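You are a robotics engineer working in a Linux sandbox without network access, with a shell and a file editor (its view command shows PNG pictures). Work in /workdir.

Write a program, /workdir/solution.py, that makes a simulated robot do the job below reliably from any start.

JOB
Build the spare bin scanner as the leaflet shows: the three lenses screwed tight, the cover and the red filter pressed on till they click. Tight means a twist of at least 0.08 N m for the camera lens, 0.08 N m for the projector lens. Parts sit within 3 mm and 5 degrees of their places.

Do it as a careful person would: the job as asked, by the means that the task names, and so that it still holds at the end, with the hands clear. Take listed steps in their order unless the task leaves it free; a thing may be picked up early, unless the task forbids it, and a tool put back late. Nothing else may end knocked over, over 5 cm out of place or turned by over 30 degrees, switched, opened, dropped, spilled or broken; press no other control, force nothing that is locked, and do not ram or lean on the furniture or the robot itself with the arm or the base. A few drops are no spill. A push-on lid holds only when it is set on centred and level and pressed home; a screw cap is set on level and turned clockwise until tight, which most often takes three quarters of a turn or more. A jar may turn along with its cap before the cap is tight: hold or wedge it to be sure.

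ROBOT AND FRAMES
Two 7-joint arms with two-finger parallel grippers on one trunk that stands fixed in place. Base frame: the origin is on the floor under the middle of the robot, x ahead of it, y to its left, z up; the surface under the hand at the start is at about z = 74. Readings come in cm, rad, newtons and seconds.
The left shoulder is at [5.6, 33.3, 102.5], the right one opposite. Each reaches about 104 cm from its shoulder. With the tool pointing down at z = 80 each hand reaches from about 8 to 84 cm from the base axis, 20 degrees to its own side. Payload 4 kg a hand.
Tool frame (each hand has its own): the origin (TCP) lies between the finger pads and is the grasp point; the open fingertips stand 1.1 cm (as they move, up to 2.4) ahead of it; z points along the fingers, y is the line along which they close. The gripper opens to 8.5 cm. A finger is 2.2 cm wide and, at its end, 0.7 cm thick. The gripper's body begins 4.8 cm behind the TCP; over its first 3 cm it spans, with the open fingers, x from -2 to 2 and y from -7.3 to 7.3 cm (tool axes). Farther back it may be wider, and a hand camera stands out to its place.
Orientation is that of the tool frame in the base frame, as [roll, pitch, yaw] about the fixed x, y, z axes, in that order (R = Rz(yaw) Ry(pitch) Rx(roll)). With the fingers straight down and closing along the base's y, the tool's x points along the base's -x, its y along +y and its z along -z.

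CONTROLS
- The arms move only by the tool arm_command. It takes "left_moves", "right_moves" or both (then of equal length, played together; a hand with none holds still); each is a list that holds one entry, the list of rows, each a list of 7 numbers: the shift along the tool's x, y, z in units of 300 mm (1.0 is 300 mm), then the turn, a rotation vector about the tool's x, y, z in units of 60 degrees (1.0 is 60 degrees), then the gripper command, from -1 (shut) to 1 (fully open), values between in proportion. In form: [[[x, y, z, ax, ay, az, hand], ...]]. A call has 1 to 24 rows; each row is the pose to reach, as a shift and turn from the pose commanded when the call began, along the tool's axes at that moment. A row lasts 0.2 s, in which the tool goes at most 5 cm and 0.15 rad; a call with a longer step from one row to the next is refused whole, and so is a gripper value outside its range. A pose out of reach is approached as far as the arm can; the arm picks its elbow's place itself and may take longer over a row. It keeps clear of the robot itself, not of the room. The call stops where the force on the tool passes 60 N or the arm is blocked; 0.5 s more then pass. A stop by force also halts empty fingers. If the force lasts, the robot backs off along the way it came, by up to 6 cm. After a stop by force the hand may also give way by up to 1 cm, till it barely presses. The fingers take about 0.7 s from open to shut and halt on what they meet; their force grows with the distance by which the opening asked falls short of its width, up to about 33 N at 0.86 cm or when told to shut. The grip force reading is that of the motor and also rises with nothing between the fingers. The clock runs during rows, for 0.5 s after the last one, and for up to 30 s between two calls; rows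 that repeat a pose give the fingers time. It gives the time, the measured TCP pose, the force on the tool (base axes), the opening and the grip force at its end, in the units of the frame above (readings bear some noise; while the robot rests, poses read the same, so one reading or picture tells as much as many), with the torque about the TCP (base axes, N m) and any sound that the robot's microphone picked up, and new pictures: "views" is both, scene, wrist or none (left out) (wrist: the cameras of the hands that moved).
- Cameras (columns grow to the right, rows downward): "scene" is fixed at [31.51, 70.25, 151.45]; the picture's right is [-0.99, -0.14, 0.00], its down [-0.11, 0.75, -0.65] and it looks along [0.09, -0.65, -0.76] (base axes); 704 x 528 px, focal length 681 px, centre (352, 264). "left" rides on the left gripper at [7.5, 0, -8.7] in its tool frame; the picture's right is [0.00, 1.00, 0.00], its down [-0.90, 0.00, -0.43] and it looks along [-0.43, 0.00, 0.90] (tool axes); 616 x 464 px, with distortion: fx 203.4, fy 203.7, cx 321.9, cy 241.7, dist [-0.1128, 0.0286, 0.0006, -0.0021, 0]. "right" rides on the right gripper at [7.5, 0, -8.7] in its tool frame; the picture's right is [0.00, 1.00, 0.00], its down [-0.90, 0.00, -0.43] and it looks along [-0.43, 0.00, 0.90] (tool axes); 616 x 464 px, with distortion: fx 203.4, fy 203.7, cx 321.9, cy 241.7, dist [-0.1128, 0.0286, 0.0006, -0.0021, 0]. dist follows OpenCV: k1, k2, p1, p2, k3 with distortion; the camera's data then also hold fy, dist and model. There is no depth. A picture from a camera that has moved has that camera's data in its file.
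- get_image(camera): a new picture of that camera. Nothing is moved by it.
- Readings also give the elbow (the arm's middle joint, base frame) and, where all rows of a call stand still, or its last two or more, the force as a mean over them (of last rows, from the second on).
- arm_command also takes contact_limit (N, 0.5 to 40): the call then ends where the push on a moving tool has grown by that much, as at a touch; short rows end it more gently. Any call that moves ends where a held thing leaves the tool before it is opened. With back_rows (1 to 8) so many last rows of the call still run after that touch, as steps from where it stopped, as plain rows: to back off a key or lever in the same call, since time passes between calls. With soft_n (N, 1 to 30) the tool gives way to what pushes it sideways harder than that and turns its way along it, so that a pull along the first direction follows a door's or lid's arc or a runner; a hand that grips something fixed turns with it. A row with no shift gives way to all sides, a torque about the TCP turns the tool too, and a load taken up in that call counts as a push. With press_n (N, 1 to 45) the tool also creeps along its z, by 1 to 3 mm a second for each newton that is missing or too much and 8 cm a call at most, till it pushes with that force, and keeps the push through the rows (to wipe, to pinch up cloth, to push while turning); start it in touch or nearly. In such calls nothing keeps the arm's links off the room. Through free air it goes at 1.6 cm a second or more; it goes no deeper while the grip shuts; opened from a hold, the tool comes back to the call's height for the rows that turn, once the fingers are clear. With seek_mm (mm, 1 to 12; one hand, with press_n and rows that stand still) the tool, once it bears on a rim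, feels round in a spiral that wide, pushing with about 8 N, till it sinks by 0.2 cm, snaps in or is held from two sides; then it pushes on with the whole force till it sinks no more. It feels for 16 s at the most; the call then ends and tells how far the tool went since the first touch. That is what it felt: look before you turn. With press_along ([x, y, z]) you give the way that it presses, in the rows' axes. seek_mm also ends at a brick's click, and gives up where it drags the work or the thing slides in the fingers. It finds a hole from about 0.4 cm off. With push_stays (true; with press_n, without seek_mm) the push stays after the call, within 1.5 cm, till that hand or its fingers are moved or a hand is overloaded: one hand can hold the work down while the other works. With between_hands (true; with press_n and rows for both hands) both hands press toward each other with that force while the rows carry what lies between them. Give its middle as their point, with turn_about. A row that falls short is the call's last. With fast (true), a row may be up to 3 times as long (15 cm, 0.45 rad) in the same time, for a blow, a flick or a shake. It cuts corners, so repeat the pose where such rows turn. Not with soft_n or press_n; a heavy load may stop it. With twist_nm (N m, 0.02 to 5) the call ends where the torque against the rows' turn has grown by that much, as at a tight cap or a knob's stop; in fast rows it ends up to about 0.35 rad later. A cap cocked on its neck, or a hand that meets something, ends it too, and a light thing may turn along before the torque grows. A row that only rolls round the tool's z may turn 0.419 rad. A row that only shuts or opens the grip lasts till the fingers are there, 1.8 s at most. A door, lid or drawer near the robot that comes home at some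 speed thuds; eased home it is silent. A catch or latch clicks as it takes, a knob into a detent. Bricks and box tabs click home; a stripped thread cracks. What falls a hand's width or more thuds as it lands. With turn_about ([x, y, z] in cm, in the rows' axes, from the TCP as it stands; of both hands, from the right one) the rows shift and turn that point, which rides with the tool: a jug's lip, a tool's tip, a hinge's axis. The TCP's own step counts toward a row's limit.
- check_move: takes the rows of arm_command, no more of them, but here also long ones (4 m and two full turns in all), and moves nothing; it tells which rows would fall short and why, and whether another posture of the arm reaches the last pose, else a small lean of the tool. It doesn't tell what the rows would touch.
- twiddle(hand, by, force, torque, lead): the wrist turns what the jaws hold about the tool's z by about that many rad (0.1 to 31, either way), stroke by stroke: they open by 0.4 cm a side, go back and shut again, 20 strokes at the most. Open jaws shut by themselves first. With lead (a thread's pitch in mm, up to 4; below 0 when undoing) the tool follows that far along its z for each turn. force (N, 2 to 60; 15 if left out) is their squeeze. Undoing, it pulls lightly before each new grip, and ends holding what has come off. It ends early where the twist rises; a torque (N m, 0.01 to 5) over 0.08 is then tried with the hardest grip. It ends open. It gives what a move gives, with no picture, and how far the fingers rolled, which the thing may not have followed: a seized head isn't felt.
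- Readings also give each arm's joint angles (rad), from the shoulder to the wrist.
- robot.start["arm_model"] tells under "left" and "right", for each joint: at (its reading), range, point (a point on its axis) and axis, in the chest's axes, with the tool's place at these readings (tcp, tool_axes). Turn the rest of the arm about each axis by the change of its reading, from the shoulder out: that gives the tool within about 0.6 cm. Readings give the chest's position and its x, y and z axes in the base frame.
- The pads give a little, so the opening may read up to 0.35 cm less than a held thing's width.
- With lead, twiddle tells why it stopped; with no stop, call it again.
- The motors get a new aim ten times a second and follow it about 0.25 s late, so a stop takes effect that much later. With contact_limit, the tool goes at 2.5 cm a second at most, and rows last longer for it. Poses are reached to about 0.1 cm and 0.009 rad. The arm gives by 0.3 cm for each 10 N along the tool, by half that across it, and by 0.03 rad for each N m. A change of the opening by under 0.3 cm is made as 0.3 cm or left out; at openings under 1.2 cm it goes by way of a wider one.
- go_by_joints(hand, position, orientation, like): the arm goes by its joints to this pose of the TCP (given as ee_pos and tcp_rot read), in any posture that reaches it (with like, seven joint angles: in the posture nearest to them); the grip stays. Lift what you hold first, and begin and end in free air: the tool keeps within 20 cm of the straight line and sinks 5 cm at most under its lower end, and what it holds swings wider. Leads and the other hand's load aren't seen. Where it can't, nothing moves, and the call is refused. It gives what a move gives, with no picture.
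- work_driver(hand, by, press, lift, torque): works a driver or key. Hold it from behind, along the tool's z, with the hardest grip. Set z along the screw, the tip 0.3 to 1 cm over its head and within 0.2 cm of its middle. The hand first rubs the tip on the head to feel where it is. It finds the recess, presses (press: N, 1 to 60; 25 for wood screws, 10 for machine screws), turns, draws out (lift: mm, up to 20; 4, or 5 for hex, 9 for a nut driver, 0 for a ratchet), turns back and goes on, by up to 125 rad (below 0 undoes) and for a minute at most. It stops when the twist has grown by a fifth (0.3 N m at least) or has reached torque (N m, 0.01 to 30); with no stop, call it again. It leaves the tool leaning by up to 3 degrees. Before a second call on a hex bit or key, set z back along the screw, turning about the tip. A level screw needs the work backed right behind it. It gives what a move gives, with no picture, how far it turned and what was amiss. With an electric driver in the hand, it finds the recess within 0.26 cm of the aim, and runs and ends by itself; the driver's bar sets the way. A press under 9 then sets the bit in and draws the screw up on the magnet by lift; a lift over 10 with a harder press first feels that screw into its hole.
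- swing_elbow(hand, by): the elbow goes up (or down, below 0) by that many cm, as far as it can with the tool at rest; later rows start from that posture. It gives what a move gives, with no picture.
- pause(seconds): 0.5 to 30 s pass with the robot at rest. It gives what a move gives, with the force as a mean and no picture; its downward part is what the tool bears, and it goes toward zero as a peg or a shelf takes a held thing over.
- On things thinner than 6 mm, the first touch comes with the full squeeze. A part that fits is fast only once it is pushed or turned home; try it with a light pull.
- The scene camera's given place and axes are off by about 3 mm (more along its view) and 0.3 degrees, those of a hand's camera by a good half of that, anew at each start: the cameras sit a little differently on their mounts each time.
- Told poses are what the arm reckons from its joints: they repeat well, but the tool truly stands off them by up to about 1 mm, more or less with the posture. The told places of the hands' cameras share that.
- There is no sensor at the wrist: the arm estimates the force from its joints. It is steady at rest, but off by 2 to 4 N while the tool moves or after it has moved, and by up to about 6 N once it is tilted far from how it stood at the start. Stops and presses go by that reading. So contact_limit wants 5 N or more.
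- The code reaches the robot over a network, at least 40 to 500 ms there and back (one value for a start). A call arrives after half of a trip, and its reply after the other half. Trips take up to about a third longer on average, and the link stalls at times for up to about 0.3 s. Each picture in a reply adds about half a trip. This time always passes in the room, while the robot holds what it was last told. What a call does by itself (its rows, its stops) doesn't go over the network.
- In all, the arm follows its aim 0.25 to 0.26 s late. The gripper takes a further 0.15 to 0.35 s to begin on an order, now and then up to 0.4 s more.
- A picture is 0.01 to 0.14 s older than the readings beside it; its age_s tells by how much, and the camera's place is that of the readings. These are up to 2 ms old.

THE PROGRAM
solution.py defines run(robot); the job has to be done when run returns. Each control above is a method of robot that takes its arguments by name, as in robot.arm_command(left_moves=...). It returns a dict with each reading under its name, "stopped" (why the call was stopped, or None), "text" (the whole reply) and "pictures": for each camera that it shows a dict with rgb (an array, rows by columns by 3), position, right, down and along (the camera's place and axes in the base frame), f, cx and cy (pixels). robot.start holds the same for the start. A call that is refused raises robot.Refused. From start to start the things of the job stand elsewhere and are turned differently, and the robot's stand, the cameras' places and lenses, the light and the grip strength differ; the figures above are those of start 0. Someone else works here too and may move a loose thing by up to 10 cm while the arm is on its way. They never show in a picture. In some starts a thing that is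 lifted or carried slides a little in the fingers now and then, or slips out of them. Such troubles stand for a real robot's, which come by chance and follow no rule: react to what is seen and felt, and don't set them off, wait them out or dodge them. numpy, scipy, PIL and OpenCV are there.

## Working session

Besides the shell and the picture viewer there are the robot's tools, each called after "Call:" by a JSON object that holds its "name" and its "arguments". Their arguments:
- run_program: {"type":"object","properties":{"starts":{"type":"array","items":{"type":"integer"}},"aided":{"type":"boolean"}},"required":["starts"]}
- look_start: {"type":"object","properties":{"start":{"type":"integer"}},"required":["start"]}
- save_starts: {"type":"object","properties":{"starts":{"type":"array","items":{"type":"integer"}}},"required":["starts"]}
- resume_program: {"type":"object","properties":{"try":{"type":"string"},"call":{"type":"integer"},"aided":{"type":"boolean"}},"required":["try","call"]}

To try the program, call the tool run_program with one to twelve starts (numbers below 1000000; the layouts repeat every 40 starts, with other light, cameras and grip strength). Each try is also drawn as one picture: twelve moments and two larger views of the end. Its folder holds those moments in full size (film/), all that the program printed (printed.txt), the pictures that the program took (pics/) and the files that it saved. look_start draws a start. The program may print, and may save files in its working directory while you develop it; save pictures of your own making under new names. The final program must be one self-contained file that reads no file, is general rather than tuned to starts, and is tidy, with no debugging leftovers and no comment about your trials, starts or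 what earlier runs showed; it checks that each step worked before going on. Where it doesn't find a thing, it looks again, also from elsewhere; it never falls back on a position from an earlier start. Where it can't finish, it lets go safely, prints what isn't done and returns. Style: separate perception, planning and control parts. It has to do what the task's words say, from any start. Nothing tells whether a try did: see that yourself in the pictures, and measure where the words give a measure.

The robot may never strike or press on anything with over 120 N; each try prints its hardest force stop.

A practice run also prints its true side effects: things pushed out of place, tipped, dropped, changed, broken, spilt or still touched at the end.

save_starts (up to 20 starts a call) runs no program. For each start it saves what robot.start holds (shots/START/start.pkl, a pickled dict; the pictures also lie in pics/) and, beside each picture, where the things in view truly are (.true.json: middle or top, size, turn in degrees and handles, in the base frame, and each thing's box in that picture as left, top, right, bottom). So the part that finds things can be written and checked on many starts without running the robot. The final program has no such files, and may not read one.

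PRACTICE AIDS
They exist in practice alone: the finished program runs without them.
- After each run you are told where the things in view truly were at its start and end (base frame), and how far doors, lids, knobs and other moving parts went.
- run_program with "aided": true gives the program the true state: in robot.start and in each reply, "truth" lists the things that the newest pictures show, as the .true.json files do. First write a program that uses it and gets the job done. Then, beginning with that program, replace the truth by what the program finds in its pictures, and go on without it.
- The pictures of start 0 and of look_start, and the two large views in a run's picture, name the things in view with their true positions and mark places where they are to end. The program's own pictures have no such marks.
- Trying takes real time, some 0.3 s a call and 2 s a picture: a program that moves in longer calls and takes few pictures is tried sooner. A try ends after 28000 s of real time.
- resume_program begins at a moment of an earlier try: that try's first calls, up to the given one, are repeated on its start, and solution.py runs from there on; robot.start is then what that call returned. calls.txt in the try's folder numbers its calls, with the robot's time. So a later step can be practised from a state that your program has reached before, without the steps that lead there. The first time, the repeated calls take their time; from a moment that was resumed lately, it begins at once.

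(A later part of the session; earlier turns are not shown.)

```bash
cd /workdir && cat src/45_parts.py src/50_reach.py
```

```text
FLAT = (BOARD, CHASSIS, COVER, SCANNER)         # things that a part may lie on


def resting_turns(shape, tilts):
    """Turns of a part with these tilts (degrees), about 25 degrees apart."""
    spins = np.arange(0, 2 * np.pi / shape.symmetry - 0.01, np.pi / 8) if shape.symmetry else [0]
    leans = [tilt * DEG * np.array([np.cos(a), np.sin(a), 0]) for tilt in tilts
             for a in np.linspace(0, 2 * np.pi, max(1, round(13 * np.sin(tilt * DEG))), endpoint=False)]
    return (pose(turn=leans)[:, None] @ pose(turn=np.outer(spins, UP))).reshape(-1, 4, 4)


def ground_under(points, things):
    """Height of the table, or of the flat things on it, under points."""
    height = np.full(points.shape[:-1], TABLE_TOP)
    for thing in things:
        if thing.shape in FLAT:
            local = apply(inverse(thing.pose), points)[..., :2]
            for lo, hi in thing.shape.boxes:
                over = np.all((local > lo[:2]) & (local < hi[:2]), axis=-1)
                height = np.where(over, np.maximum(height, thing.pose[2, 3] + hi[2]), height)
    return height


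def height_over_ground(shape, poses, things):
    points = apply(poses, shape.skin)
    return np.min(points[..., 2] - ground_under(points, things), axis=-1)


def best_views(views, point, count):
    """Near views of a point from differing directions."""
    around = point + lattice((-1.5, -1.5, 0), (1.5, 1.5, 1.5), 1.5)
    merit = np.array([view.sees(around).mean() ** 2 / length(view.eye - point) for view in views])
    sight = unit(np.reshape([view.eye for view in views], (-1, 3)) - point)
    chosen = []
    while len(chosen) < count and np.any(merit > 0.002):
        chosen.append(merit.argmax())
        merit *= ramp(length(sight - sight[chosen[-1]]), 0, 0.35)
    return [views[i] for i in chosen]


def distinct(shape, poses, score, count):
    """The best poses of a stack, no two alike."""
    middles, chosen = apply(poses, [shape.middle])[:, 0], []
    for i in np.argsort(-score):
        spin = wrap(yaw_of(inverse(poses[chosen]) @ poses[i]) * shape.symmetry)
        alike = (length(middles[chosen] - middles[i]) < 0.25) & (poses[chosen, :3, 2] @ poses[i, :3, 2] > 0.99)
        if not np.any(alike & (np.abs(spin) < 0.3)):
            chosen.append(i)
        if len(chosen) == count:
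            break
    return poses[chosen]


def rank(shape, poses, views, things):
    """Like judge, and poses count for less that float, lie in another thing or stand on their head."""
    score, share, sought = judge(shape, poses, views)
    share = share * np.minimum(sought / (0.28 * shape.edges[:, 6] @ shape.edges[:, 7]), 1)
    off = np.clip(np.abs(height_over_ground(shape, poses, things)) - 0.3, 0, 1)
    core = apply(poses, (shape.corners[::3] + shape.middle) / 2)
    for thing in things:
        if thing.shape not in FLAT:
            off += 3 * np.mean(thing.clearance(core) < 0, axis=1)
    return score - 2.5 * off - 1.5 * ramp(tilt_of(poses), 100 * DEG, 120 * DEG), share - 0.1 * off


def spill(shape, poses, views, spot):
    """How much of the part's colour that the pictures show round a spot lies outside the part's outline."""
    if shape.colour not in ('orange', 'red'):
        return 0.0
    outside, total = 0.0, 8.0
    for view in views:
        around = spot + lattice((-2.8, -2.8, 0), (2.8, 2.8, 0), 0.4) @ view.camera[:3, :3].T
        around = around[(likeness(view.colours(view.project(around)), shape.colour) > 0.7) & view.sees(around)]
        beyond = apply(inverse(poses), around + 6 * unit(around - view.eye))
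        outside += np.sum(~shape.hides(beyond, apply(inverse(poses), [view.eye]), skin=-0.12), 1)
        total += len(around)
    return outside / total


def fit_part(shape, spot, views, things, known=None):
    """Finds how a part lies at about this spot, among other things."""
    near = [thing for thing in things if thing.clearance(spot) < 8]
    screened = best_views([view.among(near) for view in views], spot, 4)
    if not screened:
        return None
    quick = [view.among([]) for view in screened[:2]]
    chance = np.random.default_rng(len(views))

    def improve(poses, stages):
        for used, reaches, keep in stages:
            poses = refine(shape, poses, used, reaches)
            score = rank(shape, poses, used, near)[0] - 15 * spill(shape, poses, used[:2], spot)
            poses = distinct(shape, poses, score, keep)
        return poses

    def set_down(turns, about, scatter):
        poses = shifted(turns, about - apply(turns, [shape.middle])[:, 0] + chance.normal(0, scatter, (len(turns), 3)))
        return shifted(poses, -np.outer(height_over_ground(shape, poses, near), UP))

    turns = np.concatenate([resting_turns(shape, (0, 0, 0, 0, 20, 20, 40, 65, 90))] * (1 if shape.symmetry else 3))
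    best = improve(set_down(turns, spot, 0.5), ((quick, (7, 5), 40), (screened[:3], (4, 3), 10), (screened, (2.5, 2), 3)))
    if known is not None:
        best = np.concatenate([best, known[None]])
    quarters = pose(turn=np.vstack([np.eye(3) * k * np.pi / 2 for k in (0, 0, 1, 2, 3)]))
    for _ in range(3):
        before, turns = best[0], (best[[0, 0, 0, -2, -1], None] @ quarters).reshape(-1, 4, 4)
        turns = pose(turn=chance.normal(0, 0.15, (len(turns), 3))) @ turns
        poses = np.concatenate([best, set_down(turns, apply(before, shape.middle), 0.35)])
        best = improve(poses, ((screened[:3], (5, 3), 10), (screened, (2.5, 2, 1.5), 3)))
        if distance(best[0], before) < 0.15 and best[0, :3, 2] @ before[:3, 2] > 0.995:
            break
    return Thing(shape, best[0], rank(shape, best[:1], screened, near)[1][0], tuple(screened))


def set_flat(shape, T, things):
    """The nearest pose in which a part rests flat on the ground; None if there is none close by."""
    upward = T[2, :3]
    faces = np.eye(3) if shape.symmetry else np.array([UP, unit(upward * (1, 1, 0))])
    face = faces[np.abs(faces @ upward).argmax()]
    if abs(face @ upward) < np.cos(11 * DEG):
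        return None
    flat = turned(T, turn_onto(T[:3, :3] @ face * np.sign(face @ upward), UP), apply(T, shape.middle))
    flat = shifted(flat, -UP * height_over_ground(shape, flat, things))
    gap = apply(flat, shape.corners)[:, 2].min() - ground_under(apply(flat, shape.middle), things)
    return flat if gap < 0.1 else None


def come_to_rest(part, things):
    """The part resting flat on the ground if the pictures bear that out, else as it was fitted."""
    flat = set_flat(part.shape, part.pose, things)
    if flat is not None:
        flat = refine(part.shape, flat[None], part.views, (3, 2, 1.5), STANDING)
        share = judge(part.shape, np.array([flat[0], part.pose]), part.views)[1]
        if share[0] > 0.8 * share[1]:
            return Thing(part.shape, flat[0], part.share)
    return part


def card_in_rack(shape, views, board):
    """A card as it stands in one of the rack's slots."""
    slots = board.pose @ pose([(-27.2, y, 1.0) for y in (6.0, -4.0)])
    views = [view.among([board]) for view in best_views(views, slots[:, :3, 3].mean(0), 4)]
    if not views:
        return None
    slots = refine(shape, slots, views, (3, 2, 1.5), (0.3, 0.3, 0.001, 1e-4, 1e-4, 0.03))
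    score, share, _ = judge(shape, slots, views)
    return Thing(shape, slots[score.argmax()], share[score.argmax()])


class Spots:
    """Places in a stretch of the table where something small stands out, and the colours there."""

    NAMES = ('orange', 'red', 'green', 'blue', 'black', 'pale')

    def __init__(self, views, things, middle, half):
        self.level = Level(middle, half, BOARD_TOP)
        self.level.points[..., 2] = np.maximum(ground_under(self.level.points, things), BOARD_TOP) + 1.2
        self.maps = dict(zip(('corners',) + self.NAMES, np.moveaxis(self.level.mean(views, self._features), -1, 0)))

    def _features(self, colours):
        inside = cv2.erode((colours.max(-1) > 0.04).astype(np.float32), np.ones((5, 5)))
        xx, xy, yy = np.moveaxis(self.level.smooth(slope_tensor(colours) * inside[..., None], 0.8), -1, 0)
        least = (xx + yy) / 2 - np.sqrt((xx - yy) ** 2 / 4 + xy * xy)
        return np.stack([least / (least + 0.12)] + [likeness(colours, name) for name in self.NAMES], -1)

    def of(self, colour, things, count):
        """The likeliest spots for a part of this colour, clear of the things known."""
        level = self.level
        evidence = level.smooth(self.maps[colour], 0.9)
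        if colour in ('black', 'pale'):
            evidence = self.maps['corners'] * (0.3 + np.minimum(evidence, 0.45))
        for thing in things:
            if thing.shape is not BOARD:
                under = level.points - UP * (1.1 if thing.shape in FLAT else 0.0)
                evidence = evidence * (0.1 + 0.9 * ramp(thing.clearance(under), 0.0, 0.9))
        evidence = level.smooth(evidence, 1.0 if colour == 'pale' else 0.4)
        return [level.points[cell] for cell in level.peaks(evidence, 3.0, count, 0.03)]


SURE, LIKELY = 0.5, 0.36                        # shares of a fit


def find_parts(wanted, views, things, middle, half):
    """Searches a stretch of the table for the wanted small parts, apart from the things known."""
    spots, found = Spots(views, things, middle, half), []
    for colour in ('green', 'blue', 'orange', 'red', 'black', 'pale'):
        missing = [shape for shape in wanted if shape.colour.replace('silver', 'pale') == colour]
        fits = []
        for count, spot in enumerate(spots.of(colour, things + found, len(missing) + 3) if missing else [], 1):
            fits += filter(None, (fit_part(shape, spot, views, things + found) for shape in dict.fromkeys(missing)))
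            chosen = choose(missing, fits)
            if len(chosen) == len(missing) and min(fit.share for fit in chosen) > SURE - 0.05 * (count - len(missing)):
                break
        found += choose(missing, fits)
    return found


def choose(wanted, fits):
    """The best fits, one for each wanted shape and no two at one place."""
    wanted, chosen = list(wanted), []
    for fit in sorted(fits, key=lambda fit: -fit.share):
        if fit.shape in wanted and fit.share > LIKELY and all(length(fit.middle - c.middle) > 2.3 for c in chosen):
            wanted.remove(fit.shape)
            chosen.append(fit)
    return chosen


# ======================================================================
# Planning: where a hand can go
# ======================================================================

DOWN = pose(turn=(0, np.pi, 0))                 # fingers down, camera toward the robot
CLUTTER = Thing(Shape('clutter', 2.0).solid((0, -90, TABLE_TOP), (110, 90, 79.0)), pose())      # room for any loose part


def tool_down(at, roll, lean=(0, 0, 0)):
    return pose(at, lean) @ pose(turn=np.multiply.outer(roll, UP)) @ DOWN


def lean_of(tools):
    return np.arccos(np.clip(-tools[..., 2, 2], -1, 1))


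def backed(tools, by):
    return tools @ pose((0, 0, -by))


class Kinematics:
    """An arm with its elbow up."""

    EASY = np.array([(-2.4, 2.4), (-0.3, 1.9), (-1, 1), (0.45, 2.46), (-1.6, 1.6), (0.15, 1.9), (-2.55, 2.55)])

    def __init__(self, model, chest):
        self.at, self.points = np.array(model['at']), apply(chest, model['point'])
        self.axes = unit(np.array(model['axis']) @ chest[:3, :3].T)
        tool = pose(model['tcp'])
        tool[:3, :3] = np.transpose(model['tool_axes'])
        self.tool, self.shoulder = chest @ tool, self.points[1]
        self.sign = np.sign(self.shoulder[1])

    def bearing(self, points):
        away = np.asarray(points) - self.shoulder
        return np.arctan2(away[..., 1], away[..., 0])

    def forward(self, joints):
        T, points, axes = np.tile(np.eye(4), (len(joints), 1, 1)), [], []
        for point, axis, turn in zip(self.points, self.axes, (joints - self.at).T):
            points.append(T[:, :3, :3] @ point + T[:, :3, 3])
            axes.append(T[:, :3, :3] @ axis)
            T = T @ pose(point, np.outer(turn, axis)) @ pose(-point)
        return T @ self.tool, np.stack(points, 1), np.stack(axes, 1)

    def solve(self, tools):
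        """Joint angles for a stack of tool poses, and how far (rad) they stay inside their easy ranges."""
        joints, free = np.tile([0, 0.5, 0, 1.6, 0, 1.05, 0.0], (len(tools), 1)), [0, 1, 3, 4, 5]
        joints[:, 0] = self.axes[0, 2] * self.bearing(backed(tools, 31)[:, :3, 3])
        for _ in range(12):
            T, points, axes = self.forward(joints)
            miss = np.c_[tools[:, :3, 3] - T[:, :3, 3], 30 * (tools[:, :3, 2] - T[:, :3, 2])]
            rates = np.concatenate([np.cross(axes, T[:, None, :3, 3] - points), 30 * np.cross(axes, T[:, None, :3, 2])], -1)
            rates = rates[:, free]
            step = np.linalg.solve(rates @ np.swapaxes(rates, 1, 2) + 2 * np.eye(5), rates @ miss[..., None])[..., 0]
            joints[:, free] += step / np.maximum(np.abs(step).max(1, keepdims=True) / 0.4, 1)
        joints[:, 6] = yaw_of(inverse(T) @ tools) * np.sign(np.sum(axes[:, 6] * T[:, :3, 2], 1))
        ease = np.minimum(joints - self.EASY[:, 0], self.EASY[:, 1] - joints).min(1)
        outward = np.minimum(tools[:, 1, 3] * self.sign, points[:, 5, 1] * self.sign)
        ease = np.minimum(ease, (outward + 30) / 60)            # the other arm waits on the far side
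        return joints, np.where(length(miss) < 0.2, ease, -1.0)

    def ease(self, tools):
        return self.solve(tools)[1]


@lru_cache(maxsize=None)
def hand_points(opening):
    """Points on the hand's surface, and the margin that each wants."""
    boxes = finger_boxes(opening) + HAND_BOXES
    grades = [(0.55, 0.1), (0.9, 0.15), (1.3, 0.3), (1.3, 0.3), (2.0, 0.4)] * 2 + [(2.5, 0.7), (5.0, 1.5), (2.0, 0.7), (4.0, 1.2)]
    points, margins = [], []
    for (lo, hi), (step, margin) in zip(boxes, grades):
        filled = lattice(lo, hi, step)
        points.append(filled[box_clearance(filled, lo, hi) > -0.01])
        margins += [margin] * len(points[-1])
    return np.vstack(points), np.array(margins)


def room(tools, opening, things, load=None):
    """The spare room (cm, 3 at most) round a hand and its load at a stack of poses."""
    points, margins = hand_points(round(float(opening), 1))
    if load is not None:
        skin = load.shape.skin[::1 + len(load.shape.skin) // 250]
        points, margins = np.vstack([points, apply(load.pose, skin)]), np.r_[margins, np.zeros(len(skin))]
    cloud = apply(tools, points).astype(np.float32)
    least = cloud[..., 2] - TABLE_TOP
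    for thing in things:
        corners = apply(thing.pose, thing.shape.corners)
        lo, hi = corners.min(0) - 3.5, corners.max(0) + 3.5
        near = (cloud[..., 2] < hi[2]) & (cloud[..., 0] > lo[0]) & (cloud[..., 0] < hi[0])
        near &= (cloud[..., 1] > lo[1]) & (cloud[..., 1] < hi[1])
        least[near] = np.minimum(least[near], thing.clearance(cloud[near]))
    return np.minimum((least - margins).min(-1), 3.0)


def straight(start, goal, pace):
    """Poses along the straight way to a goal, one for each row of a command."""
    turn = turn_between(start, goal)
    count = int(max(distance(start, goal) / pace, length(turn) / 0.13)) + 1
    share = np.arange(1, count + 1)[:, None] / count
    return shifted(turned(np.tile(start, (count, 1, 1)), share * turn), share * (goal - start)[:3, 3])


def swing(arm, start, goal, pace):
    """Poses from start to goal that pass round the shoulder and roll the way that the wrist allows."""
    leans = [turn_onto(-UP, T[:3, 2]) if lean_of(T) > 1e-4 else np.zeros(3) for T in (start, goal)]
    rolls = [yaw_of(pose(turn=-lean) @ T @ DOWN) for lean, T in zip(leans, (start, goal))]
    ends = np.array([start[:3, 3], goal[:3, 3]])
    nearest = min(length((ends - arm.shoulder)[:, :2]).min(), 33.0)
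    short, ways = wrap(rolls[1] - rolls[0]), []
    for roll in (short, short - np.copysign(2 * np.pi, short)):
        count = int(max(1.1 * distance(start, goal) / pace, (abs(roll) + length(leans[1] - leans[0])) / 0.14)) + 1
        share = np.arange(1, count + 1)[:, None] / count
        at = ends[0] + share * (ends[1] - ends[0])
        away = (at - arm.shoulder) * (1, 1, 0)
        at += unit(away) * np.maximum(nearest - length(away), 0)[:, None]
        poses = tool_down(at, rolls[0] + share[:, 0] * roll, leans[0] + share * (leans[1] - leans[0]))
        if np.abs(np.diff(arm.solve(np.concatenate([start[None], poses]))[0][:, 6])).max() < np.pi:
            return poses
        ways.append(poses)
    return ways[0]


def route(arm, start, goal, opening, things, load=None, pace=4.4):
    """A way up, across and down that is as low as it can be while clear of all things."""
    best, best_room = None, -np.inf
    lowest = min(start[2, 3], goal[2, 3])
    for height in lowest + np.array([0, 2, 4, 6, 9, 13, 18]):
        top, over = (shifted(T, UP * max(height - T[2, 3], 0)) for T in (start, goal))
        across = swing(arm, top, over, pace)
        spare = room(swing(arm, top, over, 1.5) if len(across) < 8 else across, opening, things + [CLUTTER], load).min()
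        if spare > best_room + 0.2:
            rise = [straight(start, top, pace), top[None]] if distance(start, top) > 0.1 else []
            fall = [over[None], straight(over, goal, 2.5)] if distance(over, goal) > 0.1 else []
            best, best_room = np.concatenate(rise + [across] + fall), spare
        if spare > 1.8:
            break
    return best


def within_reach(arm, tools):
    """Tool poses moved toward or away from the shoulder to where the arm gets with ease."""
    away = (tools[:, :3, 3] - arm.shoulder) * (1, 1, 0)
    return shifted(tools, unit(away) * (np.clip(length(away), 28, 68) - length(away))[:, None])


def viewpoints(arm, point, opening, things, load=None, height=12.0):
    """Tool poses from which the camera sees a point well, each from another side."""
    rolls = np.arange(12) * np.pi / 6
    for lift in (0, 4, 9):
        tools = within_reach(arm, tool_down(np.asarray(point) + UP * (height + lift), rolls) @ pose((-1.5, 0, 0)))
        good = (arm.ease(tools) > 0.02) & (room(tools, opening, things + [CLUTTER], load) > 1.0)
        if good.sum() >= 5:
            break
    return tools[good]


def spread_out(arm, start, tools, count):
    """A few of the tool poses, about a quarter of a roll apart, in the order of the least rolling."""
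    if len(tools) <= count:
        return tools
    wrist = arm.solve(np.concatenate([start[None], tools]))[0][:, 6]
    now, wrist = wrist[0], wrist[1:]
    span = min(1.6 * (count - 1), np.ptp(wrist))
    middle = np.clip(now, wrist.min() + span / 2, wrist.max() - span / 2)
    wanted = middle + np.linspace(-span, span, count) / 2 * (1 if now < middle else -1)
    return tools[list(dict.fromkeys(np.abs(wrist - wanted[:, None]).argmin(1)))]
```

```bash
cd /workdir && cat src/55_grasps.py; cat tools/probe.py tools/build.sh tools/guard.py tools/show.sh tools/lib.py
```

```text
# ======================================================================
# Planning: grasps and moves
# ======================================================================

# Widths along the part's x and y (None: not gripped that way), height of the grip's middle,
# and how far the fingertips may reach past it; the first reach is the deepest one that lets the part be fitted.
GRIPS = {
    CAMERA_MODULE: ((2.9, 2.9), 1.5, (0.0, 0.6)),
    PROJECTOR_MODULE: ((4.4, 3.6), 1.5, (0.0, 0.6)),
    HEAT_SINK: ((2.4, 4.0), 1.4, (-0.1, 0.5)),
    GREEN_CARD: ((0.4, None), 1.5, (0.0, -0.4)),
    BLUE_CARD: ((0.4, None), 1.5, (0.0, -0.4)),
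    CAMERA_LENS: ((3.0, 3.0), 1.85, (0.5, 0.0)),
    PROJECTOR_LENS: ((3.4, 3.4), 1.9, (0.5, 0.0)),
    FILTER: ((3.5, 3.5), 0.65, (0.35, 0.1, -0.1)),
    COVER: ((None, 5.6), 1.5, (0.2,)),
}
HOVER = 5.5                                     # the hand stops this far from a grasp to look
SLACK = 0.9                                     # the fingers open this much wider than a part to leave it
STROKE = 2.6                                    # how far the wrist rolls in a stroke on a lens
STEEPEST = 47 * DEG                             # lean of a hand that sets a part down


@dataclass
class Grasp:
    """A way to hold a part, and (once tried out at a place) with which hand and how well."""
    hold: np.ndarray                            # the part's pose in the tool frame
    width: float
    fitting: bool                               # along the part's axis, as fitting it needs
    merit: float = 0.0
    side: str = None
    opening: float = 0.0
    sink: float = 0.0                           # the hand is sent this much lower, to bear on the ground

    def tool(self, poses):
        return poses @ inverse(self.hold)


@dataclass
class Move:
    part: Thing
    grasp: Grasp
    target: np.ndarray                          # the part's pose at the end
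    final: bool                                 # to its seat, not to a stop on the way


@lru_cache(maxsize=None)
def grasps_of(shape):
    widths, height, reaches = GRIPS[shape]
    steps, out = np.arange(-12, 12) * 15 * DEG, []
    spins = steps[::6] if shape.symmetry else steps[::2]
    offsets = (0, -2.5, 2.5) if shape is COVER else (0, -0.6, 0.6) if shape.symmetry and shape not in CARDS else (0,)
    for spin, pitch, reach, offset in itertools.product(spins, [0] if shape is COVER else steps, reaches, offsets):
        width = widths[int(abs(np.cos(spin)) > 0.5)]
        if width and not (offset and pitch):
            tool = pose(UP * height, UP * spin) @ pose(turn=(0, pitch, 0)) @ DOWN @ pose((offset, 0, reach - fingertip(width)))
            fitting = abs(pitch) <= (31 * DEG if shape in CARDS else 0) and reach <= reaches[0]
            merit = 0.6 * reach - 0.3 * (offset != 0) - (0.2 if shape is HEAT_SINK and width < 3 else 0)
            out.append(Grasp(inverse(tool), width, fitting, merit))
    if shape in CARDS:
        out += edge_grasps(shape)
    elif shape is not COVER:                    # by its two ends
        for spin, flip, reach in itertools.product(steps, (1, -1), (0.0, 0.6)):
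            tool = pose(shape.middle, UP * spin) @ pose(turn=(flip * np.pi / 2, 0, 0))
            tool = tool @ pose((0, 0, reach - fingertip(shape.size[2])))
            out.append(Grasp(inverse(tool), shape.size[2], False, 0.6 * reach - 0.5))
    return out


def edge_grasps(card):
    """Grasps for a card that lies flat: by two edges, with the fingertips (or a corner of each) on the ground."""
    out = []
    for face, roll in itertools.product((0, np.pi), (0, np.pi)):
        for pitch, height in itertools.product(np.arange(30, 76, 7.5) * DEG, (2.6, 2.0)):
            tool = pose(turn=UP * face) @ pose((-0.08, 0, height), (0, pitch, 0)) @ DOWN
            tool = tool @ pose((-1.1, 0, -fingertip(4.0)), UP * roll)
            out.append(Grasp(inverse(tool), 4.0, pitch < 53 * DEG, 0.2 * height - 1.0, sink=0.2))
        for spin, width in ((0, 4.0), (np.pi / 2, 3.0)):
            tool = pose(turn=UP * face) @ pose((-0.08, 0, 1.5), (0, np.pi / 2, 0)) @ DOWN
            out.append(Grasp(inverse(tool @ pose((0, 0, -fingertip(width)), UP * (roll + spin))), width, False, sink=0.2))
    return out


def resting_turn(shape, grasp, upright):
    """The turn in which a held part comes to rest, upright or else on its side, under the least lean of the hand."""
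    back = -grasp.hold[2, :3] * (1, 1, 0) + (1e-3, 0, 0)
    if shape.symmetry:
        back = back * (np.abs(back) == np.abs(back).max())
    return pose() if upright else pose(turn=turn_onto(unit(back), UP))


def standing_on(shape, turns, spots):
    """Poses with these turns whose middles are over the spots and whose lowest points are on them."""
    corners = apply(turns, shape.corners)
    foot = np.c_[apply(turns, [shape.middle])[:, 0, :2], corners[..., 2].min(1)]
    return shifted(turns, spots - foot)


class Planner:
    """Chooses how to get a part to its seat: straight there, or by way of standing it up somewhere."""

    def __init__(self, arms):
        self.arms = arms                        # kinematics by side
        self.busy = None                        # the side that is at work
        self.failed = []                        # sides and tool poses that came to nothing

    def plan(self, part, seats, things):
        """The next move for a part; seats are the poses that it may end in, the better ones first."""
        part.pose = facing_its_lean(part)
        return self.direct(part, seats, things) or self.stand_up(part, seats, things) or self.lay_out(part, seats, things)

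    def doubt(self, side, tools):
        near = [(distance(tools, tool) < 2) & (length(turn_between(tools, tool)) < 0.3)
                for which, tool in self.failed if which == side]
        return 0.8 * np.sum(near, axis=0)

    def picks(self, part, things, wanted):
        """Those of the wanted grasps with which a hand can take a part where it is, the best first."""
        grasps = list(filter(wanted, grasps_of(part.shape)))
        tools = part.pose @ inverse(np.array([grasp.hold for grasp in grasps]))
        keep = lean_of(tools) < 62 * DEG
        grasps, tools, out = list(itertools.compress(grasps, keep)), tools[keep], []
        if not grasps:
            return out
        ease = {side: np.minimum(arm.ease(tools), arm.ease(backed(tools, HOVER))) for side, arm in self.arms.items()}
        handy = {side: 2 * np.minimum(ease[side], 0.3) + 0.1 * (side == self.busy) - self.doubt(side, tools)
                 + 0.02 * min(part.middle[1] * arm.sign, 0) for side, arm in self.arms.items()}
        widths = np.array([grasp.width for grasp in grasps])
        for width in np.unique(widths):
            rows = np.flatnonzero((widths == width) & (np.max(list(ease.values()), axis=0) > 0))
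            shut = np.minimum(room(tools[rows], width, things), room(shifted(tools[rows], 3 * UP), width, things))
            rows, shut = rows[shut > 0], shut[shut > 0]
            for slack in (2.0, 1.3, 0.8):
                opening = max(width + slack, 1.3)
                spare = np.min([room(backed(tools[rows], by), opening, things) for by in (0, 2, HOVER)] + [shut], axis=0)
                done = spare > (0 if slack < 1 else np.minimum(0.25, shut - 0.01))
                for i, free in zip(rows[done], spare[done]):
                    merit = grasps[i].merit + 1.5 * min(free, 0.3 if part.shape is FILTER else 0.6) + 0.3 * slack
                    out += [replace(grasps[i], side=side, opening=opening, merit=merit - 0.4 * lean_of(tools[i]) + handy[side][i])
                            for side in ease if ease[side][i] > 0]
                rows, shut = rows[~done], shut[~done]
        return sorted(out, key=lambda grasp: -grasp.merit)

    def drops(self, grasp, targets, things, rolls=(0,)):
        """How well a hand with this grasp can leave its part at each of a stack of poses; -inf where it can't."""
        arm, tools = self.arms[grasp.side], grasp.tool(targets)
        ease = np.min([arm.ease(shifted(tools, HOVER * UP))] + [arm.ease(tools @ pose(turn=UP * roll)) for roll in rolls], 0)
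        merit, tools = np.full(len(tools), -np.inf), tools[ease > 0]
        opening = max(grasp.width + SLACK, 1.3)
        spare = np.min([room(tools, grasp.width, things), room(backed(tools, 2.5), opening, things)]
                       + [room(tools @ pose(turn=UP * roll), opening, things) for roll in rolls], 0)
        good = 2 * np.minimum(ease[ease > 0], 0.4) + np.minimum(spare, 0.6) - self.doubt(grasp.side, tools)
        merit[ease > 0] = np.where(spare > 0, good, -np.inf)
        return merit

    def roll_needed(self, part, grasp, targets):
        wrist = self.arms[grasp.side].solve(grasp.tool(np.concatenate([part.pose[None], targets])))[0][:, 6]
        return np.abs(wrist[1:] - wrist[0])

    def to_seat(self, part, grasps, seats, things):
        """The best move to a seat with one of these grasps."""
        best, best_merit = None, -np.inf
        rolls = np.linspace(0, STROKE, 5) if part.shape in LENSES else (0,)
        ends = shifted(seats, 0.45 * UP) if part.shape in CARDS else seats          # a card slides home by itself
        for grasp in grasps:
            total = grasp.merit + self.drops(grasp, ends, things, rolls) - 0.08 * self.roll_needed(part, grasp, seats)
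            if total.max() > best_merit:
                best, best_merit = Move(part, grasp, seats[total.argmax()], True), total.max()
        return best

    def direct(self, part, seats, things):
        picks = self.picks(part, things, lambda grasp: grasp.fitting)
        tries = 8 if part.shape.symmetry else 2
        return self.to_seat(part, [grasp for side in self.arms for grasp in [g for g in picks if g.side == side][:tries]],
                            seats, things)

    def stand_up(self, part, seats, things):
        """A move that leaves the part upright on a free spot from which it can go to its seat."""
        picks = self.picks(part, things, lambda grasp: lean_of(inverse(grasp.hold)) < STEEPEST)
        return self.stop_over(part, picks, things, True, lambda there: self.direct(there, seats, things))

    def lay_out(self, part, seats, things):
        """A move that leaves the part on its side on a free spot where it can be stood up."""
        def open_to_stand_up(there):
            if part.shape in CARDS:
                return self.direct(there, seats, things)
            there.pose = facing_its_lean(there)
            return self.picks(there, things, lambda grasp: lean_of(inverse(grasp.hold)) < STEEPEST
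                              and abs(grasp.tool(there.pose)[2, 1]) < 0.3)

        if part.shape is COVER:
            return None
        return self.stop_over(part, self.picks(part, things, lambda grasp: True), things, False, open_to_stand_up)

    def stop_over(self, part, picks, things, upright, leads_on=lambda there: True):
        """A move with one of these grasps to a free spot."""
        spots, options = free_spots(things, part.middle, part.shape), []
        spins = pose(turn=np.outer(np.arange(12) * np.pi / 6, UP))
        if part.shape is COVER:
            spins = pose(turn=np.outer(yaw_of(part.pose) + np.arange(2) * np.pi, UP))
        if part.shape in CARDS and not upright:
            picks = [grasp for grasp in picks if grasp.width > 1]
        for grasp in varied(picks, 8) if len(spots) else []:
            turns = spins @ resting_turn(part.shape, grasp, upright)
            lean = lean_of(grasp.tool(turns[0]))
            if lean < STEEPEST + 10 * DEG:
                targets = standing_on(part.shape, np.tile(turns, (len(spots), 1, 1)), np.repeat(spots[:, :3], len(turns), 0))
                total = grasp.merit + self.drops(grasp, shifted(targets, 0.25 * UP), things) - 0.5 * lean
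                total += np.repeat(spots[:, 3], len(turns)) - 0.08 * self.roll_needed(part, grasp, targets)
                options += [(total[i], grasp, targets[i]) for i in np.flatnonzero(np.isfinite(total))]
        tried = []
        for _, grasp, target in sorted(options, key=lambda option: -option[0]):
            there = Thing(part.shape, target)
            if len(tried) < 24 and not any(alike(there, other) for other in tried):
                tried.append(there)
                if leads_on(there):
                    return Move(part, grasp, target, False)
        return None

    def set_aside(self, part, picks, things):
        return self.stop_over(part, picks, things, True) or self.stop_over(part, picks, things, False)

    def clear_way(self, part, seats, things, movable):
        """A move that takes away a loose neighbour which keeps the hands from a part or from its seat."""
        def nearness(other):
            return min(other.clearance(part.middle), other.clearance(seats[0, :3, 3]))

        for other in sorted(movable, key=nearness)[:3]:
            rest = [thing for thing in things if thing is not other]
            if nearness(other) < 10 and self.plan(part, seats, rest):
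                other.pose = facing_its_lean(other)
                move = self.set_aside(other, self.picks(other, rest + [part], lambda grasp: True), rest + [part])
                if move:
                    return move
        return None


def alike(one, other):
    return length(one.middle - other.middle) < 1 and one.pose[:3, 2] @ other.pose[:3, 2] > 0.95


def varied(picks, count):
    """The best grasps, with no more than two from the same hand and direction."""
    chosen = []
    for grasp in picks:
        if sum(other.side == grasp.side and length(turn_between(other.hold, grasp.hold)) < 0.2 for other in chosen) < 2:
            chosen.append(grasp)
        if len(chosen) == 2 * count:
            break
    return chosen


def facing_its_lean(part):
    """A part's pose; that of a round one is spun about its axis so that its y is level."""
    if part.shape.symmetry or abs(part.pose[2, 2]) > np.cos(DEG):
        return part.pose
    return part.pose @ pose(turn=UP * np.arctan2(part.pose[2, 1], part.pose[2, 0]))


def free_spots(things, near, shape, count=6):
    """Level places with room round them for a part: rows of x, y, z and merit."""
    board = next(thing for thing in things if thing.shape is BOARD)
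    points = apply(board.pose, lattice((-46, -12, 0), (46, 14, 0), 2.0))
    heights = ground_under(points[:, None] + lattice((-3, -3, 0), (3, 3, 0), 1.5), things)
    points[:, 2] = heights[:, 0]
    points = points[(np.ptp(heights, axis=1) < 0.01) & (points[:, 2] < BOARD_TOP + 0.01)]
    along = lattice((-12, 0, 0), (12, 0, 0), 3.0) @ board.pose[:3, :3].T if shape is COVER else np.zeros((1, 3))
    spare = np.min([thing.clearance(points[:, None] + along + UP * 0.5).min(1) for thing in things if thing is not board], 0)
    merit = np.where(spare > 3.5, 0.2 * np.minimum(spare, 7.5) - 0.01 * length(points - near), -np.inf)
    merit -= 0.04 * np.maximum(38 - points[:, 0], 0) + 0.02 * np.maximum(np.abs(points[:, 1]) - 18, 0)
    chosen = []
    while len(chosen) < count and merit.max() > -np.inf:
        chosen.append(np.r_[points[merit.argmax()], merit.max()])
        merit[length(points - chosen[-1][:3]) < 9] = -np.inf
    return np.reshape(chosen, (-1, 4))



# ---- development probes ----
np.set_printoptions(precision=2,suppress=True,linewidth=200)
_N={'camera module':CAMERA_MODULE,'projector module':PROJECTOR_MODULE,'heat sink':HEAT_SINK,'green circuit card':GREEN_CARD,'blue circuit card':BLUE_CARD,'camera lens':CAMERA_LENS,'projector lens':PROJECTOR_LENS,'lens filter':FILTER,'scanner cover':COVER,'scanner chassis':CHASSIS}
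_S={'r':{}, 'n':0}
import time as _t
_F=[]
_print=print
def print(*a):
    if not _F: _F.append(open('dbg.txt','w'))
    _print(*a,file=_F[0],flush=True); _print(*a)
def _say(*a):
    if not _F: _F.append(open('dbg.txt','w'))
    _print('   [%d t%.0f c%.0f]'%(_S['n'],_S['r'].get('time',0),_t.process_time()),*a,file=_F[0],flush=True)
def _tr(shape,at):
    shape=CHASSIS if shape is SCANNER else shape
    c=[t for t in _S['r'].get('truth',[]) if _N.get(t['name']) is shape]
    if not c: return ''
    t=min(c,key=lambda t:length(np.array(t['centre'])-at))
    return 'TRUE %s yaw %s tilt %s d %s'%(t['centre'],t.get('yaw'),t.get('tilt'),(at-np.array(t['centre'])))
def _d(t): return '%s %s yaw %.1f tilt %.0f share %.2f%s'%(t.shape.name,t.middle,yaw_of(t.pose)/DEG,tilt_of(t.pose)/DEG,t.share,' free' if t.views else '')
def _wrap(owner,name,after):
    f=getattr(owner,name) if not isinstance(owner,dict) else owner[name]
    def g(*a,**k):
        r=f(*a,**k)
        try: after(r,*a,**k)
        except Exception as e: print('probe',name,repr(e))
        return r
    owner.__setitem__(name,g) if isinstance(owner,dict) else setattr(owner,name,g)
def _call(r,h,control,**k):
    _S['r']=h.readings; _S['n']+=1
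    x=[l[:200] for l in r['text'].split('\n') if not l.startswith(('left_','right_','chest','time','left joints','right joints','truth'))]
    if x or control!='arm_command': _say(h.side,control,{a:b for a,b in k.items() if a in('press_n','seek_mm','by','contact_limit')},x,h.tool[:3,3],'gap',h.gap,'q',np.array(h.readings[h.side+'_joint angles']))
_wrap(Hand,'call',_call)
_wrap(Hand,'press',lambda r,h,f,**k:_say('press',f,k,r,'tool',h.tool[:3,3],'foot',h.held[:3,3] if h.load else None,'F',h.readings[h.side+'_contact_force'],'gap',h.gap))
_wrap(Hand,'settle',lambda r,h,g,p,w:_say('settle err',(h.tool-g)[:3,3],turn_between(g,h.tool)*1000,'goal',g[:3,3]))
_wrap(Hand,'creep',lambda r,h,g,*a,**k:_say('creep left %.2f'%r,'tool',h.tool[:3,3],'foot',h.held[:3,3] if h.load else None,'F',h.readings[h.side+'_contact_force']))
_wrap(Hand,'grip',lambda r,h,s,hold,w:_say('grip',s.name,h.gap,w,'tool',h.tool[:3,3]))
_seen=[]
def _srch(r,w,*a):
    for t in w.loose:
        if t not in _seen: _seen.append(t); _say('loose',_d(t),_tr(t.shape,t.middle))
    _say('missing',[s.name for s in w.missing()])
_wrap(World,'search',_srch)
_wrap(World,'study',lambda r,w,p,v:_say('study',_d(p),'->',r and _d(r),_tr(p.shape,(r or p).middle)))
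_wrap(World,'find_scanner',lambda r,w,v:_say('find_scanner',r,w.scanner and _d(w.scanner)))
_wrap(World,'find_board',lambda r,w,v:_say('find_board',r,w.board and _d(w.board)))
_wrap(World,'read_marks',lambda r,w,v:_say('marks',list(w.slots.values()),_d(w.scanner),'mount',v[0].source.mount[:3,3],rotation_vector(v[0].source.mount[:3,:3])*1000))
_wrap(World,'check_scanner',lambda r,w,v,l=None:_say('check_scanner',r,_d(w.scanner),_tr(CHASSIS,w.scanner.middle)))
_wrap(World,'check_part',lambda r,w,p,v:len(v)==1 and _say('check_part',r,_d(p),_tr(p.shape,p.middle)))
_last={}
_wrap(globals(),'closer_fit',lambda r,*a:_last.update(fit=r))
_wrap(World,'shows_seated',lambda r,w,s,seat,v:_say('seated',r,s.name,'share %.2f'%_last['fit'][1],'n',len(v),'off',apply(_last['fit'][0],s.middle)-apply(w.scanner.pose@seat,s.middle),'tilt %.1f'%(tilt_of(_last['fit'][0])/DEG),_tr(s,apply(w.scanner.pose@seat,s.middle))))
_wrap(globals(),'in_hand',lambda r,l,v:_say('in_hand',l.shape.name,'share %.2f'%r.share,'shift',(r.pose-l.pose)[:3,3],'turn',turn_between(l.pose,r.pose)/DEG,'z %.2f'%apply(v.tool@r.pose,l.shape.middle)[2],_tr(l.shape,apply(v.tool@r.pose,l.shape.middle))))
def _take(f):
    def g(j,m):
        tp,tt=m.grasp.tool(m.part.pose),m.grasp.tool(m.target)
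        _say('PLAN',_d(m.part),m.grasp.side,'final' if m.final else 'via %s tilt %.0f'%(m.target[:3,3].round(0),tilt_of(m.target)/DEG),'lean %.0f->%.0f'%(lean_of(tp)/DEG,lean_of(tt)/DEG),'w %.1f/%.1f'%(m.grasp.width,m.grasp.opening),'merit %.2f'%m.grasp.merit)
        return f(j,m)
    return g
Job.take=_take(Job.take)
MAX_CALLS=700; MAX_WALL=3000
#!/bin/bash
# build.sh [dev]: concatenates src into solution.py; with dev, adds probes and the watchdog
cd /workdir
cat src/*.py > solution.py
if [ "$1" = dev ]; then cat tools/probe.py tools/guard.py >> solution.py; fi
if [ -n "$2" ]; then echo "MAX_WALL=$2" >> solution.py; fi
python3 -c "import ast;ast.parse(open('solution.py').read())" && python3 -m pyflakes solution.py 2>/dev/null | head -20

# ---- development harness ----
import time as _time, pickle as _pickle, signal as _signal, traceback as _tb
class _Stop(BaseException): pass
class _Guard:
    def __init__(s,robot,max_calls,max_wall):
        s._r=robot; s.start=robot.start; s.Refused=robot.Refused; s.log=[]; s.t0=_time.time(); s.mc=max_calls; s.mw=max_wall; s.wall=0
        s.log.append(('start',{},s._strip(robot.start),0,0))
    def _strip(s,o):
        o=dict(o)
        if o.get('pictures'):
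            o['pictures']={c:{**{k:v for k,v in p.items() if k!='rgb'},'hash':int(p['rgb'][::7,::7].astype('int64').sum())} for c,p in o['pictures'].items()}
        return o
    def __getattr__(s,name):
        f=getattr(s._r,name)
        def call(**k):
            t=_time.time()
            if len(s.log)>s.mc or t-s.t0>s.mw: raise _Stop()
            o=f(**k); s.wall+=_time.time()-t
            s.log.append((name,k,s._strip(o),t-s.t0,_time.time()-t)); return o
        return call
_inner=run
def run(robot):
    g=_Guard(robot,MAX_CALLS,MAX_WALL)
    def alarm(*a): raise _Stop()
    try: _signal.signal(_signal.SIGALRM,alarm); _signal.alarm(int(MAX_WALL+60))
    except Exception: pass
    try: _inner(g)
    except _Stop: print('WATCHDOG'); _tb.print_exc(limit=-6)
    except Exception: print('CRASH'); print(_tb.format_exc())
    finally:
        try: _signal.alarm(0)
        except Exception: pass
        _pickle.dump(g.log,open('log.pkl','wb'))
        print('wall %.0f s, in calls %.0f s, calls %d, began %.0f'%(_time.time()-g.t0,g.wall,len(g.log),g.t0%10000))
#!/bin/bash
# show.sh run from to [exclude-regex]
sed -e 's/  */ /g' -e "s/; the commanded pose.*\]\( \[\)/']\1/" -e 's/gap \([0-9.]*\) q \[.*/g\1/' -e 's/ c[0-9]*\]/]/' -e 's/the force on the tool changed by as much as was asked/CONTACT/' -e 's/ arm_command//' -e 's/ hand)/)/' -e 's/share /s/' -e 's/stopped in row/row/' runs/$1/dbg.txt | awk -v a=$2 -v b=$3 '{ if (match($0,/^ \[[0-9]+ t/)) { n=substr($1,2)+0 } if (n>=a && n<=b) print }' | grep -v "marks\|find_board\|${4:-zzzz}" | cut -c1-230
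import glob,sys,pickle,time,os
os.environ['OPENBLAS_NUM_THREADS']='1'
sys.path.insert(0,'/workdir/tools')
exec(compile(''.join(open(f).read() for f in sorted(glob.glob('/workdir/src/*.py'))),'/workdir/tmp/all.py','exec'))
open('/workdir/tmp/all.py','w').write(''.join(open(f).read() for f in sorted(glob.glob('/workdir/src/*.py'))))
from data import frames
np.set_printoptions(precision=3,suppress=True,linewidth=160)
def toolpose(o,s):
    T=pose(o[s+'_ee_pos']); T[:3,:3]=Rotation.from_euler('xyz',o[s+'_tcp_rot']).as_matrix(); return T
def loadviews(run):
    M={'left':Camera(),'right':Camera()}; out=[]
    for i,s,p,o in frames(run):
        v=View(p,toolpose(o,s),o[s+'_finger_gap'],M[s]); v.side=s; v.i=i; v.o=o; v.file=p['file']; out.append(v)
    return out,M
def truth(views,first=True):
    T={}
    for v in views:
        for t in v.o.get('truth',[]):
            if 'yaw' in t: T.setdefault(t['name'],{}).setdefault(tuple(t['centre']),t)
    return {k:list(v.values()) for k,v in T.items()}
def tpose(t): return flat_pose(*t['centre'][:2],t['foot_top_z'][0],t['yaw']*DEG)
def draw(view,things,sc=3,box=None,half=None,mask=False):
    im=view.rgb[...,::-1].copy()
    if mask: im[view.clear==0]=im[view.clear==0]//2+np.uint8([90,0,90])
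    if half:
        c=view.project(apply(things[0][1],things[0][0].middle)).astype(int); c=np.clip(c,half,np.array([616,464])-half); box=(c[0]-half,c[1]-half,c[0]+half,c[1]+half)
    box=box or (0,0,616,464)
    im=cv2.resize(im[box[1]:box[3],box[0]:box[2]],None,fx=sc,fy=sc,interpolation=cv2.INTER_CUBIC)
    for sh,T in things:
        t=Traces(sh,T[None],view)
        for uv,w,s in zip(t.uv[0],t.weight[0],t.support()[0]):
            if w>0: cv2.circle(im,tuple(int(x) for x in np.round((uv-box[:2]+0.5)*sc-0.5)),1,(0,255,0) if s>0.42 else (255,0,255),-1)
    return im
def sheet(ims,cols,f='tmp/a.png'):
    ims=list(ims)
    while len(ims)%cols: ims.append(ims[0]*0)
    cv2.imwrite(f,np.vstack([np.hstack(ims[r:r+cols]) for r in range(0,len(ims),cols)]))

RUNS=['runs/007_start%d'%i for i in(12,23,26)]+['runs/008_start%d'%i for i in(0,1,10,11,14,28)]
def prepared(run):
    V,M=loadviews(run); T=truth(V); ch=tpose(T['scanner chassis'][-1]); S=[v for v in V if v.i>0 and v.tool[2,3]>93]
    for s in M:
        M[s].grey=board_grey([v for v in S if v.side==s])
        calibrate(CHASSIS,ch,[v for v in V if v.side==s and v.i>0 and v.tool[2,3]>85.5])
    return V,T,S
NAMES={'camera module':CAMERA_MODULE,'projector module':PROJECTOR_MODULE,'heat sink':HEAT_SINK,'green circuit card':GREEN_CARD,'blue circuit card':BLUE_CARD,'camera lens':CAMERA_LENS,'projector lens':PROJECTOR_LENS,'lens filter':FILTER,'scanner cover':COVER}
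```

```bash
cd /workdir; ls runs | tail -30; ls tmp
```

```text
002_start1
004_start0
005_start0
006_start38
007_start12
007_start23
007_start26
008_start0
008_start1
008_start10
008_start11
008_start14
008_start28
008_start30
008_start38
009_start30
010_start13
010_start4
011_start0
011_start1
011_start13
011_start14
011_start23
011_start28
011_start4
011_start5
a.png
all.py
b.png
c1.py
c2.py
c3.py
c4.py
c5.py
h1.py
h2.py
h3.py
h4.py
h5.py
h6.py
h7.py
h8.py
held.pkl
mounts.pkl
o1
o1.txt
o2
o2.txt
p1.py
p2.py
sc0.png
sc1.png
scene_0.pkl
scene_1.pkl
scene_10.pkl
scene_11.pkl
scene_12.pkl
scene_14.pkl
scene_23.pkl
scene_26.pkl
scene_28.pkl
sinks.pkl
t1.py
t10.py
t11.py
t12.py
t13.py
t14.py
t2.py
t3.py
t4.py
t5.py
t6.py
t7.py
t8.py
t9.py
u1.py
u2.py
u3.py
u4.py
u5.py
u6.py
u7.py
```

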